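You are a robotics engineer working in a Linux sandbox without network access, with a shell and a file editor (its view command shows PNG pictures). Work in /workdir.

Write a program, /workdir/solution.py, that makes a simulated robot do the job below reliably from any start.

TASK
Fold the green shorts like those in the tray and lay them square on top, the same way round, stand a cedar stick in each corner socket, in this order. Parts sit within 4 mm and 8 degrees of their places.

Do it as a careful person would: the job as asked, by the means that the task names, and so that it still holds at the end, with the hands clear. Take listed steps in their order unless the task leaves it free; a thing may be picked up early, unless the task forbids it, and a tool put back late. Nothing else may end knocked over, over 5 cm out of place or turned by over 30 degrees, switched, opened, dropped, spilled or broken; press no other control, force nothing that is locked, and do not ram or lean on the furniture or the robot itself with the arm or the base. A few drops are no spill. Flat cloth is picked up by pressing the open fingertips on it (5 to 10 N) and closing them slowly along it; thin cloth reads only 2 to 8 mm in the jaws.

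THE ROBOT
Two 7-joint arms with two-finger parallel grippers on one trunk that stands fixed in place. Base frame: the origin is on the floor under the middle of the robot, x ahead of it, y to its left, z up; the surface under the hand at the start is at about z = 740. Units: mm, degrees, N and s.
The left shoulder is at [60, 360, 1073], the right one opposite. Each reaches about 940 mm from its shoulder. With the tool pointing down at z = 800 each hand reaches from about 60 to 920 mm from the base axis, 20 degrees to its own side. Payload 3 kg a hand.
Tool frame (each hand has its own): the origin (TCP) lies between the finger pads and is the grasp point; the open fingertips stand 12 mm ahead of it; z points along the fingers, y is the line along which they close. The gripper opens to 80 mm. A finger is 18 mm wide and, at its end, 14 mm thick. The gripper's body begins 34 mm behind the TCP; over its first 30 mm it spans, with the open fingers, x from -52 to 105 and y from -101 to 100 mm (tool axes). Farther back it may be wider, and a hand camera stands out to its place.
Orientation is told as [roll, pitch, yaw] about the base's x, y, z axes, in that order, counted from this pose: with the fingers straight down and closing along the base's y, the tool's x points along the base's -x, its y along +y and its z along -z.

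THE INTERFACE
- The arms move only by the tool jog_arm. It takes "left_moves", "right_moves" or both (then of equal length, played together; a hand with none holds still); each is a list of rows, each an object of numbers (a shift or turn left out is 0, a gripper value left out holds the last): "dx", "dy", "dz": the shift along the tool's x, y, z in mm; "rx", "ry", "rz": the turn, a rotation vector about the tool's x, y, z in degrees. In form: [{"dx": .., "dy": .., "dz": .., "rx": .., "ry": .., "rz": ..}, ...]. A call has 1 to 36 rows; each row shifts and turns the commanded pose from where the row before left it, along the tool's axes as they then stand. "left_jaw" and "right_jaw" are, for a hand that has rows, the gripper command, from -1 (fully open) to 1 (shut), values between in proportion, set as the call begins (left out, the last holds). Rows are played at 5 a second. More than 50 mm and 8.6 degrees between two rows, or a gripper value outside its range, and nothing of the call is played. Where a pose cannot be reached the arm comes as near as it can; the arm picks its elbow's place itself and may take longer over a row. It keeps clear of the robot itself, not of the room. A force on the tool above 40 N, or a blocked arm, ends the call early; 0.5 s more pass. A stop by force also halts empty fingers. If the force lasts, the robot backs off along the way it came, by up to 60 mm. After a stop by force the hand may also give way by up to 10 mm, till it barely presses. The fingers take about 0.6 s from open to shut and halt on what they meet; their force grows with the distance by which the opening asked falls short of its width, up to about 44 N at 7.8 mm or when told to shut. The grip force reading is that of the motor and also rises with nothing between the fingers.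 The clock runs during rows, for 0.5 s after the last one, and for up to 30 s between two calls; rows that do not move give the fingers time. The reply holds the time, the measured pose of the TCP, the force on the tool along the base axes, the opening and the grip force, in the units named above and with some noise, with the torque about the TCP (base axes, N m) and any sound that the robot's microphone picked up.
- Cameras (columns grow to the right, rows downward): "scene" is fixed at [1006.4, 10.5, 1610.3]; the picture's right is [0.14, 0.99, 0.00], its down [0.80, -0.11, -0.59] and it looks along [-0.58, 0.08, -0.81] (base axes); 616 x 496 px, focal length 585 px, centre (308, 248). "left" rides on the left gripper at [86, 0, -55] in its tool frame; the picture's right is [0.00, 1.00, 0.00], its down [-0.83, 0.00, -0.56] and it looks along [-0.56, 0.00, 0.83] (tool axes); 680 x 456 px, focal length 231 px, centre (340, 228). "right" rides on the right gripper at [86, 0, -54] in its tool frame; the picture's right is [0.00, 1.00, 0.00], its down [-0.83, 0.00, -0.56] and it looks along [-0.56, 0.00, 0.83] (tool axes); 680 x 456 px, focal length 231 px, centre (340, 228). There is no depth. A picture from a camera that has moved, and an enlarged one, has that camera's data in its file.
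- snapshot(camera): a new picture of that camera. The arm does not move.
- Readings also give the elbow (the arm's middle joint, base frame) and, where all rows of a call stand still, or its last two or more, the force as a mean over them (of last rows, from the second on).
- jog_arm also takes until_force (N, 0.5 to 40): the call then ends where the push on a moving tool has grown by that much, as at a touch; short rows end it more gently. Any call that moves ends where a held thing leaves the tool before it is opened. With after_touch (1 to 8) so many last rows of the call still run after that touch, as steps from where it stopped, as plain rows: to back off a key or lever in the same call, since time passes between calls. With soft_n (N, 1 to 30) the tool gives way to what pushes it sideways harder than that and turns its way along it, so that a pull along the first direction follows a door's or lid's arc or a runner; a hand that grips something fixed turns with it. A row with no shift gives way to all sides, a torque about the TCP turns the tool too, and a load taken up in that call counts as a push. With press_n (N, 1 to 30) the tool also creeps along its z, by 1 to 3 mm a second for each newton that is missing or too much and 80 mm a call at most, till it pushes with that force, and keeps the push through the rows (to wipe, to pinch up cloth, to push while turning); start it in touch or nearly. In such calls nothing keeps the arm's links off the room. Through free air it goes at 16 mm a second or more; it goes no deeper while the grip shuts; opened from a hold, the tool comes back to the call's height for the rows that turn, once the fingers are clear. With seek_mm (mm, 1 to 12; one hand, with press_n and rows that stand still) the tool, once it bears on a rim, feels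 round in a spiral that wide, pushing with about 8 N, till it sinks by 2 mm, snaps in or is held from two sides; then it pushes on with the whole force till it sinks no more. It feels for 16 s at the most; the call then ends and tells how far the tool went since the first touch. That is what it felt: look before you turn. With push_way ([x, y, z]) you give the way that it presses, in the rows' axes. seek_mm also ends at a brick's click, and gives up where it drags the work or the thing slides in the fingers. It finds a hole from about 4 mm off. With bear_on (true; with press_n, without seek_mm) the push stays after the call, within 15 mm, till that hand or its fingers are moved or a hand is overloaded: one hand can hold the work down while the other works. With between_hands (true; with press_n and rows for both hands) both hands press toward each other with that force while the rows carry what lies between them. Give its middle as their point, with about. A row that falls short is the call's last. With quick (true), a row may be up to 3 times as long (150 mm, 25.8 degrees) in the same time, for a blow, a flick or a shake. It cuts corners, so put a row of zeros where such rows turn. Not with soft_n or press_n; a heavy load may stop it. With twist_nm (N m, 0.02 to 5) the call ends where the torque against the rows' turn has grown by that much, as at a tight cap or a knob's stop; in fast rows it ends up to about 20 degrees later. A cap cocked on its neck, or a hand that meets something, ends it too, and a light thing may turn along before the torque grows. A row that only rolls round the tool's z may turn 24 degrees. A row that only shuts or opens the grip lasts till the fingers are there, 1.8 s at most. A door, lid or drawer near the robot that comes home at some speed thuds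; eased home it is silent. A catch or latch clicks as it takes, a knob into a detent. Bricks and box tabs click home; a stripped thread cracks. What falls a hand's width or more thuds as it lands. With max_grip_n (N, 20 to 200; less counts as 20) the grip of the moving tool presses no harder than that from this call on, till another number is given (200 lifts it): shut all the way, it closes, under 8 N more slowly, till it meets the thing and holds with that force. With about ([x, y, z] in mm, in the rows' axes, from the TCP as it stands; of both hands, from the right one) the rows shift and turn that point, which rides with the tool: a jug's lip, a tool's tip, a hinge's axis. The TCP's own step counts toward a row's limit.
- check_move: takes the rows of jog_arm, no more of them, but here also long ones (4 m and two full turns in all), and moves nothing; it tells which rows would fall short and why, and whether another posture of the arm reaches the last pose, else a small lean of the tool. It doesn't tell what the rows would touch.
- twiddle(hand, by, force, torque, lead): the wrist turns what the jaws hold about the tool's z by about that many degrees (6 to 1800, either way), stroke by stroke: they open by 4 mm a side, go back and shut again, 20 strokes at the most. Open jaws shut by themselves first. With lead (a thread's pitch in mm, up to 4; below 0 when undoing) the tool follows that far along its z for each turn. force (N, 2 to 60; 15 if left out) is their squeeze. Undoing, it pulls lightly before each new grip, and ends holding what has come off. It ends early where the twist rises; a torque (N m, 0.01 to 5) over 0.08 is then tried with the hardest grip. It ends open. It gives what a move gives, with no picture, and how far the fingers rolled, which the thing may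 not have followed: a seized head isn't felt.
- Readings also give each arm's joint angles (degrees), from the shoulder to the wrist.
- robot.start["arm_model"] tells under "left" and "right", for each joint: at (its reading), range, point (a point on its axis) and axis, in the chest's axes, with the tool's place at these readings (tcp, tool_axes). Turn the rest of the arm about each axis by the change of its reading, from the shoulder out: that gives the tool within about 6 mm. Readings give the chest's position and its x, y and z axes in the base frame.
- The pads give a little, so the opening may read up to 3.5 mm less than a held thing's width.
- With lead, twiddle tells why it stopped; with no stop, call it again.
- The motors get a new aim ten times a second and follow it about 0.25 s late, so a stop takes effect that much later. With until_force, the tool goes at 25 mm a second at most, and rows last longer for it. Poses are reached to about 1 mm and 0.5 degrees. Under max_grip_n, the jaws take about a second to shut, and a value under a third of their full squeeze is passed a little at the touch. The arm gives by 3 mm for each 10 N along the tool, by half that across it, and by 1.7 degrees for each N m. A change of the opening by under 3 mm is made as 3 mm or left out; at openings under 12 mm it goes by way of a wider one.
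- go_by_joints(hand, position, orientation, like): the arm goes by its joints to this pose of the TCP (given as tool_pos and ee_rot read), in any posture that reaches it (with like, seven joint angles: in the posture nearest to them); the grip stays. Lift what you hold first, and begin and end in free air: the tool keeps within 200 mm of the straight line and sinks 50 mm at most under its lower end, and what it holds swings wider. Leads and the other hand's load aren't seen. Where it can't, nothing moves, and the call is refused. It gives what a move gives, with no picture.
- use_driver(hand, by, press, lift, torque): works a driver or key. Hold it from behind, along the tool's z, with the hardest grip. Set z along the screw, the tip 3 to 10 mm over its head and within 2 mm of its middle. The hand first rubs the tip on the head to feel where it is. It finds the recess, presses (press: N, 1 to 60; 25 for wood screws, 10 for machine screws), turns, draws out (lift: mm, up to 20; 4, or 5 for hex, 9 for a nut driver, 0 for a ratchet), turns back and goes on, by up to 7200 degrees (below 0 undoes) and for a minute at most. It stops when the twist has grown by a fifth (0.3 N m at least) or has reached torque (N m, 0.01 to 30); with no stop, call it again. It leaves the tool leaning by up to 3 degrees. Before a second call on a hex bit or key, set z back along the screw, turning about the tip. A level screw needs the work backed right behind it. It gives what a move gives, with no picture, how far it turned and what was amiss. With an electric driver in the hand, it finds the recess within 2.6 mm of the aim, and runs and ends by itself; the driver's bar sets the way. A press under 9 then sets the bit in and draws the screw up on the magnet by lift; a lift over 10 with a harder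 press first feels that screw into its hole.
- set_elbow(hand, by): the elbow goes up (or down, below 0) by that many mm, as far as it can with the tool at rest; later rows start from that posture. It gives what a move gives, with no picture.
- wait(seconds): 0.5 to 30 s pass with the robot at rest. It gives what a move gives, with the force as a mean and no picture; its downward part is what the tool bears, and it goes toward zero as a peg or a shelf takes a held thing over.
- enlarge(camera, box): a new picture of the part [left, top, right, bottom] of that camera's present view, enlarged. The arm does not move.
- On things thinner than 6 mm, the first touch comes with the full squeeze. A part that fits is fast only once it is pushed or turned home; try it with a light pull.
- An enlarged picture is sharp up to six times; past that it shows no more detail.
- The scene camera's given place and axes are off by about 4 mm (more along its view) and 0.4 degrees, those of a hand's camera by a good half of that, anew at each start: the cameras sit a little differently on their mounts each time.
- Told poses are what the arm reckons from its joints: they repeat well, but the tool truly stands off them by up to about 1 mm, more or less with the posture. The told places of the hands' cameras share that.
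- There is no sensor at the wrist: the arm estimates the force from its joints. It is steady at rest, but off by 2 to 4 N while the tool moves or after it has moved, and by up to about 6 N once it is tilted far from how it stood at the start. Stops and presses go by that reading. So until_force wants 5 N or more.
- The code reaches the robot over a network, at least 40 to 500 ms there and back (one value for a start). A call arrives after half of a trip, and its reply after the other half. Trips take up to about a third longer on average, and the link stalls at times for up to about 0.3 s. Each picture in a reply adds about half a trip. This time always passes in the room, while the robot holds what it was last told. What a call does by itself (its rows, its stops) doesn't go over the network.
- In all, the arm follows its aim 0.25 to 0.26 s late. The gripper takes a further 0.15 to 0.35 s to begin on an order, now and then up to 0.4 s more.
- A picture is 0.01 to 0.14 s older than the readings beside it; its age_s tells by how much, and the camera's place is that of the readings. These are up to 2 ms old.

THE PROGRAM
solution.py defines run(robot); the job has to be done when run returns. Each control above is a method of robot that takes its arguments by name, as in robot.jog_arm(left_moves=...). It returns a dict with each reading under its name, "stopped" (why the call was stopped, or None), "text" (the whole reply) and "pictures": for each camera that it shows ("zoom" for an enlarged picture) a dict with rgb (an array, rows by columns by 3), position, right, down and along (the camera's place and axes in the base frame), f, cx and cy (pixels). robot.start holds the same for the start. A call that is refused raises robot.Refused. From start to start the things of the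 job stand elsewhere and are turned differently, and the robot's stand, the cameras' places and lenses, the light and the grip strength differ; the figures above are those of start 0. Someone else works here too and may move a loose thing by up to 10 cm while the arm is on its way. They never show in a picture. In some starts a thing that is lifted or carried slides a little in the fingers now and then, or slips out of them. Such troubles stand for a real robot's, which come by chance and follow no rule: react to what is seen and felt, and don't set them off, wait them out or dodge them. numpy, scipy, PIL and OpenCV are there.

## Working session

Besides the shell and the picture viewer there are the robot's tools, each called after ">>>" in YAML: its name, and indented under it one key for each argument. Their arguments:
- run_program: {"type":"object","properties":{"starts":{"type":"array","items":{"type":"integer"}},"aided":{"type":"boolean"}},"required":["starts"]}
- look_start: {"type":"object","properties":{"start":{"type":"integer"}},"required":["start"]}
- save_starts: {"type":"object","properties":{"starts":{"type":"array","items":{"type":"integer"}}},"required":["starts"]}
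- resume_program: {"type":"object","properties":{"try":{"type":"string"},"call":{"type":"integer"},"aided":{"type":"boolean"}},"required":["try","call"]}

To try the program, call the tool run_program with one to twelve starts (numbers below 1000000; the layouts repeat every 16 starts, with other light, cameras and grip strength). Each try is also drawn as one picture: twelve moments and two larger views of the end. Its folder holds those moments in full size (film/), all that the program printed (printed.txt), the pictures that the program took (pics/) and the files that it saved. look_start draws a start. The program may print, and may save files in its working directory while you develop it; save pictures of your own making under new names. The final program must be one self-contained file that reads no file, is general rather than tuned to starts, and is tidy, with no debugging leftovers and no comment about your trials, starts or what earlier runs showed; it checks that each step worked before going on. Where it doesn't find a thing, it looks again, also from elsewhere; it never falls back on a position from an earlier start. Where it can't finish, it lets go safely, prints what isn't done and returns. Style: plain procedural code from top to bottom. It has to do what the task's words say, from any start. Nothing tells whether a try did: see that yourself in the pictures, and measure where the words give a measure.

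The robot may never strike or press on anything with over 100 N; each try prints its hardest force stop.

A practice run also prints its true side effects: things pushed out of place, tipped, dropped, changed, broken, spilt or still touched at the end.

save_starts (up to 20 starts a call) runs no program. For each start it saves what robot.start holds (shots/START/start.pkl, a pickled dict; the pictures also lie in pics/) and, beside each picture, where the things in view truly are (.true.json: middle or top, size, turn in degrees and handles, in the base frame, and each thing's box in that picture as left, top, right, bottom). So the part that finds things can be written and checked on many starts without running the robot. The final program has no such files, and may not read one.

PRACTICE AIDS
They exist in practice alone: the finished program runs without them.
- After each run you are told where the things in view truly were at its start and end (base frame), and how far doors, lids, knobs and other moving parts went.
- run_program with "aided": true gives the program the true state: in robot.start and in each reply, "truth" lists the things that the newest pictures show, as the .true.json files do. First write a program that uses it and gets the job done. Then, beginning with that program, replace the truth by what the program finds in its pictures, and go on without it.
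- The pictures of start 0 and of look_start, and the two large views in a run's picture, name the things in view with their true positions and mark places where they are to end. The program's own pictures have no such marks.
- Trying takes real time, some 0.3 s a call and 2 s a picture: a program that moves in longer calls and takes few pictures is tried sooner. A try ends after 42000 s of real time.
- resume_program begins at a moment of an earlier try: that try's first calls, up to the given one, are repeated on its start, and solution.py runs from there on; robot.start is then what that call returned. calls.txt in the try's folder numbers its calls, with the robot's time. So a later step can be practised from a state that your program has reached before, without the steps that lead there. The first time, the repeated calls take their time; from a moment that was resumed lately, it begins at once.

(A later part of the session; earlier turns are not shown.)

>>> run_program:
  starts: [9,10,11,15,4,0,2,3,6,12,8,7]
  aided: true

```text
start 9: the program ran to its end; ended at 562 s after 224 calls; force stops 0; side effects: none; picture: runs/015_start9/film.png
truly, at the start (base frame, mm): green shorts middle [463.0, 287.0, 765.0], its own corners (two of the hem, then the upper outer ends) [[503.0, 216.0, 741.0], [488.0, 356.0, 741.0], [463.0, 325.0, 773.0], [481.0, 288.0, 750.0]], the middle of its top edge [485.0, 395.0, 751.0], 25% lying open; cedar stick middle [282.0, -164.0, 771.0], turned -129.0 degrees; cedar stick middle [252.0, -71.0, 771.0], turned -87.0 degrees; cedar stick middle [262.0, 116.0, 771.0], turned -14.0 degrees; cedar stick middle [236.0, -267.0, 771.0], turned 46.0 degrees; folded blue shorts middle [536.0, -148.0, 770.0],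 turned -89.0 degrees; folded beige shorts middle [520.0, -159.0, 754.0], turned -91.0 degrees; storage tray middle [535.0, -150.0, 758.0], turned -90.0 degrees
truly, at the end (base frame, mm): green shorts middle [759.0, 263.0, 756.0], its own corners (two of the hem, then the upper outer ends) [[862.0, 610.0, 741.0], [841.0, -22.0, 748.0], [676.0, 59.0, 743.0], [687.0, 227.0, 782.0]], the middle of its top edge [810.0, 149.0, 742.0], 30% lying open; cedar stick middle [715.0, -302.0, 777.0], turned 90.0 degrees; cedar stick middle [356.0, -299.0, 777.0], turned 180.0 degrees; cedar stick middle [357.0, 8.0, 777.0], turned -90.0 degrees; cedar stick middle [716.0, 4.0, 777.0], turned -1.0 degrees; folded blue shorts middle [538.0, -146.0, 770.0], turned -90.0 degrees; storage tray middle [536.0, -148.0, 758.0], turned -90.0 degrees; folded beige shorts middle [522.0, -158.0, 754.0], turned -91.0 degrees
Starting the fold again: the shorts lie bunched 240.2
regrip right
Starting the fold again: the shorts lie bunched 383.9
empty 0

start 10: the program ran to its end; ended at 584 s after 251 calls; force stops 1, the hardest at 68 N; side effects: none; picture: runs/015_start10/film.png
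truly, at the start (base frame, mm): green shorts middle [623.0, 313.0, 765.0], its own corners (two of the hem, then the upper outer ends) [[670.0, 246.0, 741.0], [641.0, 384.0, 741.0], [619.0, 351.0, 773.0], [641.0, 316.0, 750.0]], the middle of its top edge [634.0, 423.0, 751.0], 25% lying open; cedar stick middle [354.0, -73.0, 771.0], turned 155.0 degrees; cedar stick middle [398.0, -181.0, 771.0], turned 17.0 degrees; cedar stick middle [371.0, -325.0, 771.0], turned 37.0 degrees; cedar stick middle [383.0, -127.0, 771.0], turned -107.0 degrees; folded blue shorts middle [636.0, -198.0, 770.0], turned -89.0 degrees; folded beige shorts middle [620.0, -209.0, 754.0], turned -91.0 degrees; storage tray middle [635.0, -200.0, 758.0], turned -90.0 degrees
truly, at the end (base frame, mm): green shorts middle [613.0, -204.0, 790.0], its own corners (two of the hem, then the upper outer ends) [[648.0, -373.0, 753.0], [700.0, -353.0, 781.0], [747.0, -230.0, 784.0], [750.0, -257.0, 788.0]], the middle of its top edge [747.0, -86.0, 803.0], 29% lying open; cedar stick middle [458.0, -51.0, 777.0], turned 180.0 degrees; cedar stick middle [816.0, -361.0, 777.0], turned -90.0 degrees; cedar stick middle [817.0, -53.0, 777.0], turned 90.0 degrees; cedar stick middle [457.0, -358.0, 777.0], turned -90.0 degrees; folded blue shorts middle [637.0, -204.0, 770.0], turned -90.0 degrees; folded beige shorts middle [622.0, -216.0, 754.0], turned -91.0 degrees; storage tray middle [637.0, -207.0, 758.0], turned -90.0 degrees
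regrip right
Starting the fold again: the shorts lie bunched 229.4
rel [[3, -168, -6], [69, -147, 5], [115, -23, 6], [112, -11, 20]] [112, 162, 17] 823.0
rel [[16, -169, -25], [69, -147, 4], [115, -23, 6], [118, -51, 10]] [113, 119, 25] 821.0
empty 0

start 11: the program ran to its end; ended at 476 s after 202 calls; force stops 0; side effects: none; picture: runs/015_start11/film.png
truly, at the start (base frame, mm): green shorts middle [556.0, 377.0, 765.0], its own corners (two of the hem, then the upper outer ends) [[611.0, 317.0, 741.0], [565.0, 450.0, 741.0], [547.0, 414.0, 773.0], [573.0, 382.0, 750.0]], the middle of its top edge [553.0, 487.0, 751.0], 25% lying open; cedar stick middle [308.0, -240.0, 771.0], turned 68.0 degrees; cedar stick middle [409.0, 78.0, 771.0], turned -10.0 degrees; cedar stick middle [332.0, -163.0, 771.0], turned -84.0 degrees; cedar stick middle [301.0, -25.0, 771.0], turned 142.0 degrees; folded blue shorts middle [586.0, -148.0, 770.0], turned -89.0 degrees; folded beige shorts middle [570.0, -159.0, 754.0], turned -91.0 degrees; storage tray middle [585.0, -150.0, 758.0], turned -90.0 degrees
truly, at the end (base frame, mm): green shorts middle [595.0, 186.0, 759.0], its own corners (two of the hem, then the upper outer ends) [[673.0, 23.0, 750.0], [599.0, 192.0, 813.0], [600.0, 359.0, 774.0], [661.0, 69.0, 748.0]], the middle of its top edge [705.0, 238.0, 741.0], 28% lying open; cedar stick middle [766.0, 0.0, 777.0], turned -1.0 degrees; cedar stick middle [408.0, 3.0, 777.0], turned -91.0 degrees; cedar stick middle [764.0, -309.0, 777.0], turned 180.0 degrees; cedar stick middle [408.0, -304.0, 777.0], turned 90.0 degrees; folded blue shorts middle [588.0, -151.0, 770.0], turned -90.0 degrees; storage tray middle [587.0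, -153.0, 758.0], turned -90.0 degrees; folded beige shorts middle [572.0, -163.0, 754.0], turned -91.0 degrees
missed take_side_seams right
missed take_side_seams right
Starting the fold again: a hand cannot get to the cloth 309.4
empty 0

start 15: the program ran to its end; ended at 506 s after 207 calls; force stops 1, the hardest at 53 N; side effects: none; picture: runs/015_start15/film.png
truly, at the start (base frame, mm): green shorts middle [537.0, 290.0, 765.0], its own corners (two of the hem, then the upper outer ends) [[555.0, 211.0, 741.0], [580.0, 350.0, 741.0], [548.0, 327.0, 773.0], [555.0, 287.0, 750.0]], the middle of its top edge [588.0, 388.0, 751.0], 25% lying open; cedar stick middle [353.0, 115.0, 771.0], turned -119.0 degrees; cedar stick middle [356.0, 29.0, 771.0], turned 131.0 degrees; cedar stick middle [338.0, -95.0, 771.0], turned 128.0 degrees; cedar stick middle [396.0, -305.0, 771.0], turned 8.0 degrees; folded blue shorts middle [636.0, -148.0, 770.0], turned -89.0 degrees; folded beige shorts middle [620.0, -159.0, 754.0], turned -91.0 degrees; storage tray middle [635.0, -150.0, 758.0], turned -90.0 degrees
truly, at the end (base frame, mm): green shorts middle [803.0, 362.0, 755.0], its own corners (two of the hem, then the upper outer ends) [[871.0, 521.0, 769.0], [852.0, 21.0, 750.0], [662.0, 372.0, 762.0], [906.0, 587.0, 764.0]], the middle of its top edge [818.0, 490.0, 742.0], 34% lying open; cedar stick middle [457.0, 3.0, 777.0], turned -180.0 degrees; cedar stick middle [456.0, -304.0, 777.0], turned 0.0 degrees; cedar stick middle [812.0, -309.0, 777.0], turned 90.0 degrees; cedar stick middle [816.0, 0.0, 777.0], turned -90.0 degrees; folded blue shorts middle [636.0, -151.0, 770.0], turned -90.0 degrees; storage tray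 middle [635.0, -153.0, 758.0], turned -90.0 degrees; folded beige shorts middle [620.0, -162.0, 754.0], turned -91.0 degrees
Starting the fold again: the shorts lie bunched 236.8
Starting the fold again: the shorts lie bunched 349.4
empty 0

start 4: the program ran to its end; ended at 660 s after 263 calls; force stops 0; side effects: none; picture: runs/015_start4/film.png
truly, at the start (base frame, mm): green shorts middle [672.0, 314.0, 765.0], its own corners (two of the hem, then the upper outer ends) [[681.0, 233.0, 741.0], [721.0, 369.0, 741.0], [686.0, 349.0, 773.0], [689.0, 308.0, 750.0]], the middle of its top edge [733.0, 405.0, 751.0], 25% lying open; cedar stick middle [413.0, -273.0, 771.0], turned 174.0 degrees; cedar stick middle [450.0, 24.0, 771.0], turned -94.0 degrees; cedar stick middle [431.0, -187.0, 771.0], turned -157.0 degrees; cedar stick middle [403.0, -97.0, 771.0], turned 63.0 degrees; folded blue shorts middle [686.0, -198.0, 770.0], turned -89.0 degrees; folded beige shorts middle [670.0, -209.0, 754.0], turned -91.0 degrees; storage tray middle [685.0, -200.0, 758.0], turned -90.0 degrees
truly, at the end (base frame, mm): green shorts middle [666.0, -178.0, 789.0], its own corners (two of the hem, then the upper outer ends) [[718.0, -322.0, 782.0], [663.0, -367.0, 769.0], [805.0, -232.0, 803.0], [812.0, -211.0, 787.0]], the middle of its top edge [825.0, -45.0, 789.0], 31% lying open; cedar stick middle [863.0, -50.0, 777.0], turned -180.0 degrees; cedar stick middle [505.0, -48.0, 777.0], turned 0.0 degrees; cedar stick middle [862.0, -357.0, 777.0], turned -90.0 degrees; cedar stick middle [505.0, -355.0, 777.0], turned 180.0 degrees; folded blue shorts middle [684.0, -201.0, 770.0], turned -89.0 degrees; folded beige shorts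 middle [668.0, -213.0, 754.0], turned -91.0 degrees; storage tray middle [683.0, -203.0, 758.0], turned -90.0 degrees
regrip left
Starting the fold again: the shorts lie bunched 251.7
rel [[35, -124, 5], [-19, -169, -8], [120, -28, 33], [129, -13, 10]] [141, 154, 10] 829.0
rel [[35, -124, 4], [-19, -169, -9], [121, -33, 25], [128, -13, 9]] [141, 152, 11] 828.0
empty 0

start 0: the program ran to its end; ended at 627 s after 295 calls; force stops 11, the hardest at 60 N; side effects: none; picture: runs/015_start0/film.png
truly, at the start (base frame, mm): green shorts middle [628.0, 281.0, 765.0], its own corners (two of the hem, then the upper outer ends) [[675.0, 215.0, 741.0], [645.0, 353.0, 741.0], [623.0, 319.0, 773.0], [645.0, 284.0, 750.0]], the middle of its top edge [637.0, 391.0, 751.0], 25% lying open; cedar stick middle [456.0, -48.0, 771.0], turned -107.0 degrees; cedar stick middle [465.0, -102.0, 771.0], turned -147.0 degrees; cedar stick middle [451.0, 175.0, 771.0], turned 14.0 degrees; cedar stick middle [491.0, -277.0, 771.0], turned 28.0 degrees; folded blue shorts middle [736.0, -148.0, 770.0], turned -89.0 degrees; folded beige shorts middle [720.0, -159.0, 754.0], turned -91.0 degrees; storage tray middle [735.0, -150.0, 758.0], turned -90.0 degrees
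truly, at the end (base frame, mm): green shorts middle [785.0, 336.0, 755.0], its own corners (two of the hem, then the upper outer ends) [[815.0, 567.0, 747.0], [913.0, 24.0, 742.0], [664.0, 328.0, 741.0], [846.0, 568.0, 744.0]], the middle of its top edge [707.0, 441.0, 741.0], 39% lying open; cedar stick middle [595.0, -468.0, 771.0], turned -90.0 degrees; cedar stick middle [666.0, -459.0, 754.0], turned 91.0 degrees; cedar stick middle [918.0, 0.0, 777.0], turned 90.0 degrees; folded blue shorts middle [739.0, -150.0, 770.0], turned -89.0 degrees; folded beige shorts middle [723.0, -161.0, 754.0], turned -91.0 degrees; storage tray middle [737.0, -152.0, 758.0], turned -90.0 degrees
Starting the fold again: the shorts lie bunched 218.4
missed pick_up_shorts left
Starting the fold again: the shorts lie bunched 330.0
empty 3

start 2: the program ran to its end; ended at 509 s after 216 calls; force stops 0; side effects: none; picture: runs/015_start2/film.png
truly, at the start (base frame, mm): green shorts middle [731.0, 193.0, 765.0], its own corners (two of the hem, then the upper outer ends) [[780.0, 128.0, 741.0], [746.0, 266.0, 741.0], [726.0, 231.0, 773.0], [749.0, 197.0, 750.0]], the middle of its top edge [738.0, 303.0, 751.0], 25% lying open; cedar stick middle [549.0, 1.0, 771.0], turned 148.0 degrees; cedar stick middle [494.0, 10.0, 771.0], turned -130.0 degrees; cedar stick middle [478.0, -338.0, 771.0], turned -103.0 degrees; cedar stick middle [458.0, -260.0, 771.0], turned 73.0 degrees; folded blue shorts middle [736.0, -248.0, 770.0], turned -89.0 degrees; folded beige shorts middle [720.0, -259.0, 754.0], turned -91.0 degrees; storage tray middle [735.0, -250.0, 758.0], turned -90.0 degrees
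truly, at the end (base frame, mm): green shorts middle [729.0, -230.0, 790.0], its own corners (two of the hem, then the upper outer ends) [[765.0, -416.0, 778.0], [744.0, -421.0, 787.0], [863.0, -286.0, 813.0], [865.0, -271.0, 788.0]], the middle of its top edge [890.0, -107.0, 791.0], 31% lying open; cedar stick middle [557.0, -96.0, 777.0], turned -90.0 degrees; cedar stick middle [556.0, -404.0, 777.0], turned 0.0 degrees; cedar stick middle [914.0, -97.0, 777.0], turned 0.0 degrees; cedar stick middle [912.0, -406.0, 777.0], turned -180.0 degrees; folded blue shorts middle [734.0, -248.0, 770.0], turned -90.0 degrees; folded beige shorts middle [719.0, -260.0, 754.0], turned -91.0 degrees; storage tray middle [733.0, -250.0, 758.0], turned -90.0 degrees
rel [[30, -170, 1], [10, -173, 10], [44, 96, 28], [130, -19, 18]] [148, 158, 8] 823.0
rel [[30, -170, 0], [10, -175, 9], [128, -39, 35], [130, -25, 10]] [155, 139, 13] 818.0
empty 0

start 3: the program ran to its end; ended at 501 s after 223 calls; force stops 0; side effects: none; picture: runs/015_start3/film.png
truly, at the start (base frame, mm): green shorts middle [689.0, 146.0, 765.0], its own corners (two of the hem, then the upper outer ends) [[697.0, 65.0, 741.0], [740.0, 199.0, 741.0], [705.0, 181.0, 773.0], [706.0, 140.0, 750.0]], the middle of its top edge [753.0, 236.0, 751.0], 25% lying open; cedar stick middle [588.0, 4.0, 771.0], turned 108.0 degrees; cedar stick middle [444.0, -179.0, 771.0], turned -70.0 degrees; cedar stick middle [477.0, -462.0, 771.0], turned 144.0 degrees; cedar stick middle [498.0, -401.0, 771.0], turned -67.0 degrees; folded blue shorts middle [736.0, -298.0, 770.0], turned -89.0 degrees; folded beige shorts middle [720.0, -309.0, 754.0], turned -91.0 degrees; storage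 tray middle [735.0, -300.0, 758.0], turned -90.0 degrees
truly, at the end (base frame, mm): green shorts middle [774.0, 259.0, 753.0], its own corners (two of the hem, then the upper outer ends) [[868.0, 563.0, 741.0], [512.0, 111.0, 759.0], [827.0, -24.0, 743.0], [684.0, 269.0, 749.0]], the middle of its top edge [781.0, 131.0, 745.0], 47% lying open; cedar stick middle [555.0, -146.0, 777.0], turned -90.0 degrees; cedar stick middle [555.0, -452.0, 777.0], turned 90.0 degrees; cedar stick middle [911.0, -143.0, 777.0], turned -180.0 degrees; cedar stick middle [912.0, -452.0, 777.0], turned 0.0 degrees; folded blue shorts middle [733.0, -296.0, 770.0], turned -89.0 degrees; folded beige shorts middle [718.0, -307.0, 754.0], turned -91.0 degrees; storage tray middle [733.0, -298.0, 758.0], turned -90.0 degrees
regrip right
missed spread_shorts left right
missed spread_shorts left right
missed spread_shorts left right
Starting the fold again: the cloth is not caught 240.7
Starting the fold again: the shorts lie bunched 354.5
empty 0

start 6: the program ran to its end; ended at 644 s after 280 calls; force stops 7, the hardest at 59 N; side effects: none; picture: runs/015_start6/film.png
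truly, at the start (base frame, mm): green shorts middle [744.0, 178.0, 765.0], its own corners (two of the hem, then the upper outer ends) [[739.0, 97.0, 741.0], [803.0, 223.0, 741.0], [765.0, 211.0, 773.0], [760.0, 170.0, 750.0]], the middle of its top edge [821.0, 257.0, 751.0], 25% lying open; cedar stick middle [514.0, -158.0, 771.0], turned -68.0 degrees; cedar stick middle [526.0, -476.0, 771.0], turned -129.0 degrees; cedar stick middle [543.0, -237.0, 771.0], turned 85.0 degrees; cedar stick middle [542.0, -392.0, 771.0], turned 163.0 degrees; folded blue shorts middle [786.0, -298.0, 770.0], turned -89.0 degrees; folded beige shorts middle [770.0, -309.0, 754.0], turned -91.0 degrees; storage tray middle [785.0, -300.0, 758.0], turned -90.0 degrees
truly, at the end (base frame, mm): green shorts middle [773.0, -266.0, 789.0], its own corners (two of the hem, then the upper outer ends) [[816.0, -435.0, 783.0], [784.0, -440.0, 788.0], [921.0, -330.0, 798.0], [915.0, -318.0, 781.0]], the middle of its top edge [948.0, -152.0, 784.0], 30% lying open; cedar stick middle [493.0, -37.0, 754.0], turned -85.0 degrees; cedar stick middle [963.0, -145.0, 777.0], turned -88.0 degrees; cedar stick middle [607.0, -145.0, 777.0], turned -180.0 degrees; cedar stick middle [963.0, -454.0, 777.0], turned -180.0 degrees; folded blue shorts middle [788.0, -302.0, 770.0], turned -94.0 degrees; folded beige shorts middle [771.0, -308.0, 754.0], turned -94.0 degrees; storage tray middle [784.0, -300.0, 758.0], turned -90.0 degrees
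rel [[41, -135, 5], [9, -143, 9], [135, -16, 27], [131, -12, 4]] [161, 152, 0] 821.0
rel [[41, -135, 5], [8, -144, 10], [138, -27, 19], [131, -13, 2]] [162, 150, 4] 816.0
empty 2

start 12: the program ran to its end; ended at 541 s after 225 calls; force stops 0; side effects: wk store was pushed out of place; picture: runs/015_start12/film.png
truly, at the start (base frame, mm): green shorts middle [681.0, 309.0, 765.0], its own corners (two of the hem, then the upper outer ends) [[699.0, 230.0, 741.0], [724.0, 369.0, 741.0], [692.0, 346.0, 773.0], [699.0, 306.0, 750.0]], the middle of its top edge [732.0, 407.0, 751.0], 25% lying open; cedar stick middle [536.0, -179.0, 771.0], turned -34.0 degrees; cedar stick middle [495.0, -247.0, 771.0], turned 117.0 degrees; cedar stick middle [534.0, -57.0, 771.0], turned 56.0 degrees; cedar stick middle [490.0, 107.0, 771.0], turned 56.0 degrees; folded blue shorts middle [786.0, -98.0, 770.0], turned -89.0 degrees; folded beige shorts middle [770.0, -109.0, 754.0], turned -91.0 degrees; storage tray middle [785.0, -100.0, 758.0], turned -90.0 degrees
truly, at the end (base frame, mm): green shorts middle [605.0, -169.0, 791.0], its own corners (two of the hem, then the upper outer ends) [[654.0, -346.0, 787.0], [598.0, -352.0, 776.0], [734.0, -253.0, 798.0], [725.0, -230.0, 790.0]], the middle of its top edge [768.0, -68.0, 795.0], 30% lying open; cedar stick middle [766.0, -373.0, 777.0], turned -9.0 degrees; cedar stick middle [817.0, -68.0, 777.0], turned -101.0 degrees; cedar stick middle [454.0, -126.0, 775.0], turned 170.0 degrees; cedar stick middle [481.0, -46.0, 777.0], turned 178.0 degrees; folded blue shorts middle [616.0, -189.0, 770.0], turned -99.0 degrees; folded beige shorts middle [601.0, -189.0, 754.0], turned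 -100.0 degrees; storage tray middle [615.0, -190.0, 758.0], turned -99.0 degrees
rel [[62, -152, 10], [6, -169, -2], [129, -11, 36], [109, -21, 23]] [128, 157, 6] 827.0
rel [[62, -152, 9], [6, -169, -2], [125, -48, 20], [112, -27, 12]] [130, 139, 18] 831.0
Not done: the tray is not to be seen

start 8: the program ran to its end; ended at 492 s after 204 calls; force stops 0; side effects: none; picture: runs/015_start8/film.png
truly, at the start (base frame, mm): green shorts middle [745.0, 306.0, 765.0], its own corners (two of the hem, then the upper outer ends) [[739.0, 225.0, 741.0], [804.0, 350.0, 741.0], [766.0, 338.0, 773.0], [760.0, 297.0, 750.0]], the middle of its top edge [823.0, 384.0, 751.0], 25% lying open; cedar stick middle [513.0, -78.0, 771.0], turned 128.0 degrees; cedar stick middle [545.0, -208.0, 771.0], turned 169.0 degrees; cedar stick middle [580.0, 100.0, 771.0], turned -113.0 degrees; cedar stick middle [539.0, -133.0, 771.0], turned 112.0 degrees; folded blue shorts middle [786.0, -198.0, 770.0], turned -89.0 degrees; folded beige shorts middle [770.0, -209.0, 754.0], turned -91.0 degrees; storage tray middle [785.0, -200.0, 758.0], turned -90.0 degrees
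truly, at the end (base frame, mm): green shorts middle [836.0, 340.0, 753.0], its own corners (two of the hem, then the upper outer ends) [[717.0, 525.0, 741.0], [860.0, -21.0, 745.0], [669.0, 311.0, 757.0], [873.0, 596.0, 749.0]], the middle of its top edge [789.0, 468.0, 748.0], 40% lying open; cedar stick middle [608.0, -355.0, 777.0], turned -90.0 degrees; cedar stick middle [962.0, -45.0, 777.0], turned -90.0 degrees; cedar stick middle [606.0, -48.0, 777.0], turned 0.0 degrees; cedar stick middle [962.0, -355.0, 777.0], turned -179.0 degrees; folded blue shorts middle [784.0, -199.0, 770.0], turned -89.0 degrees; folded beige shorts middle [769.0, -210.0, 754.0], turned -90.0 degrees; storage tray middle [784.0, -202.0, 758.0], turned -90.0 degrees
Starting the fold again: the shorts lie bunched 215.4
Starting the fold again: the shorts lie bunched 319.6
empty 0

start 7: the program ran to its end; ended at 601 s after 255 calls; force stops 1, the hardest at 45 N; side effects: none; picture: runs/015_start7/film.png
truly, at the start (base frame, mm): green shorts middle [683.0, 333.0, 765.0], its own corners (two of the hem, then the upper outer ends) [[736.0, 272.0, 741.0], [694.0, 406.0, 741.0], [676.0, 371.0, 773.0], [701.0, 338.0, 750.0]], the middle of its top edge [684.0, 444.0, 751.0], 25% lying open; cedar stick middle [413.0, 158.0, 771.0], turned 158.0 degrees; cedar stick middle [412.0, -39.0, 771.0], turned -1.0 degrees; cedar stick middle [402.0, -188.0, 771.0], turned -20.0 degrees; cedar stick middle [409.0, -292.0, 771.0], turned 178.0 degrees; folded blue shorts middle [686.0, -98.0, 770.0], turned -89.0 degrees; folded beige shorts middle [670.0, -109.0, 754.0], turned -91.0 degrees; storage tray middle [685.0, -100.0, 758.0], turned -90.0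 degrees
truly, at the end (base frame, mm): green shorts middle [679.0, -101.0, 792.0], its own corners (two of the hem, then the upper outer ends) [[728.0, -215.0, 779.0], [715.0, -248.0, 780.0], [803.0, -164.0, 783.0], [822.0, -109.0, 778.0]], the middle of its top edge [858.0, -13.0, 809.0], 28% lying open; cedar stick middle [507.0, 54.0, 777.0], turned -90.0 degrees; cedar stick middle [506.0, -253.0, 777.0], turned 90.0 degrees; cedar stick middle [862.0, -260.0, 777.0], turned -1.0 degrees; cedar stick middle [866.0, 48.0, 777.0], turned -91.0 degrees; folded blue shorts middle [687.0, -101.0, 770.0], turned -90.0 degrees; storage tray middle [685.0, -103.0, 758.0], turned -91.0 degrees; folded beige shorts middle [671.0, -112.0, 754.0], turned -91.0 degrees
regrip right
regrip right
missed fold_along left
missed fold_along left
rel [[41, -113, 2], [32, -106, 8], [108, 66, 32], [133, -11, -1]] [169, 148, -2] 832.0
rel [[41, -117, 1], [29, -151, 2], [115, -65, 5], [134, -10, 0]] [170, 84, 31] 826.0
empty 0
```

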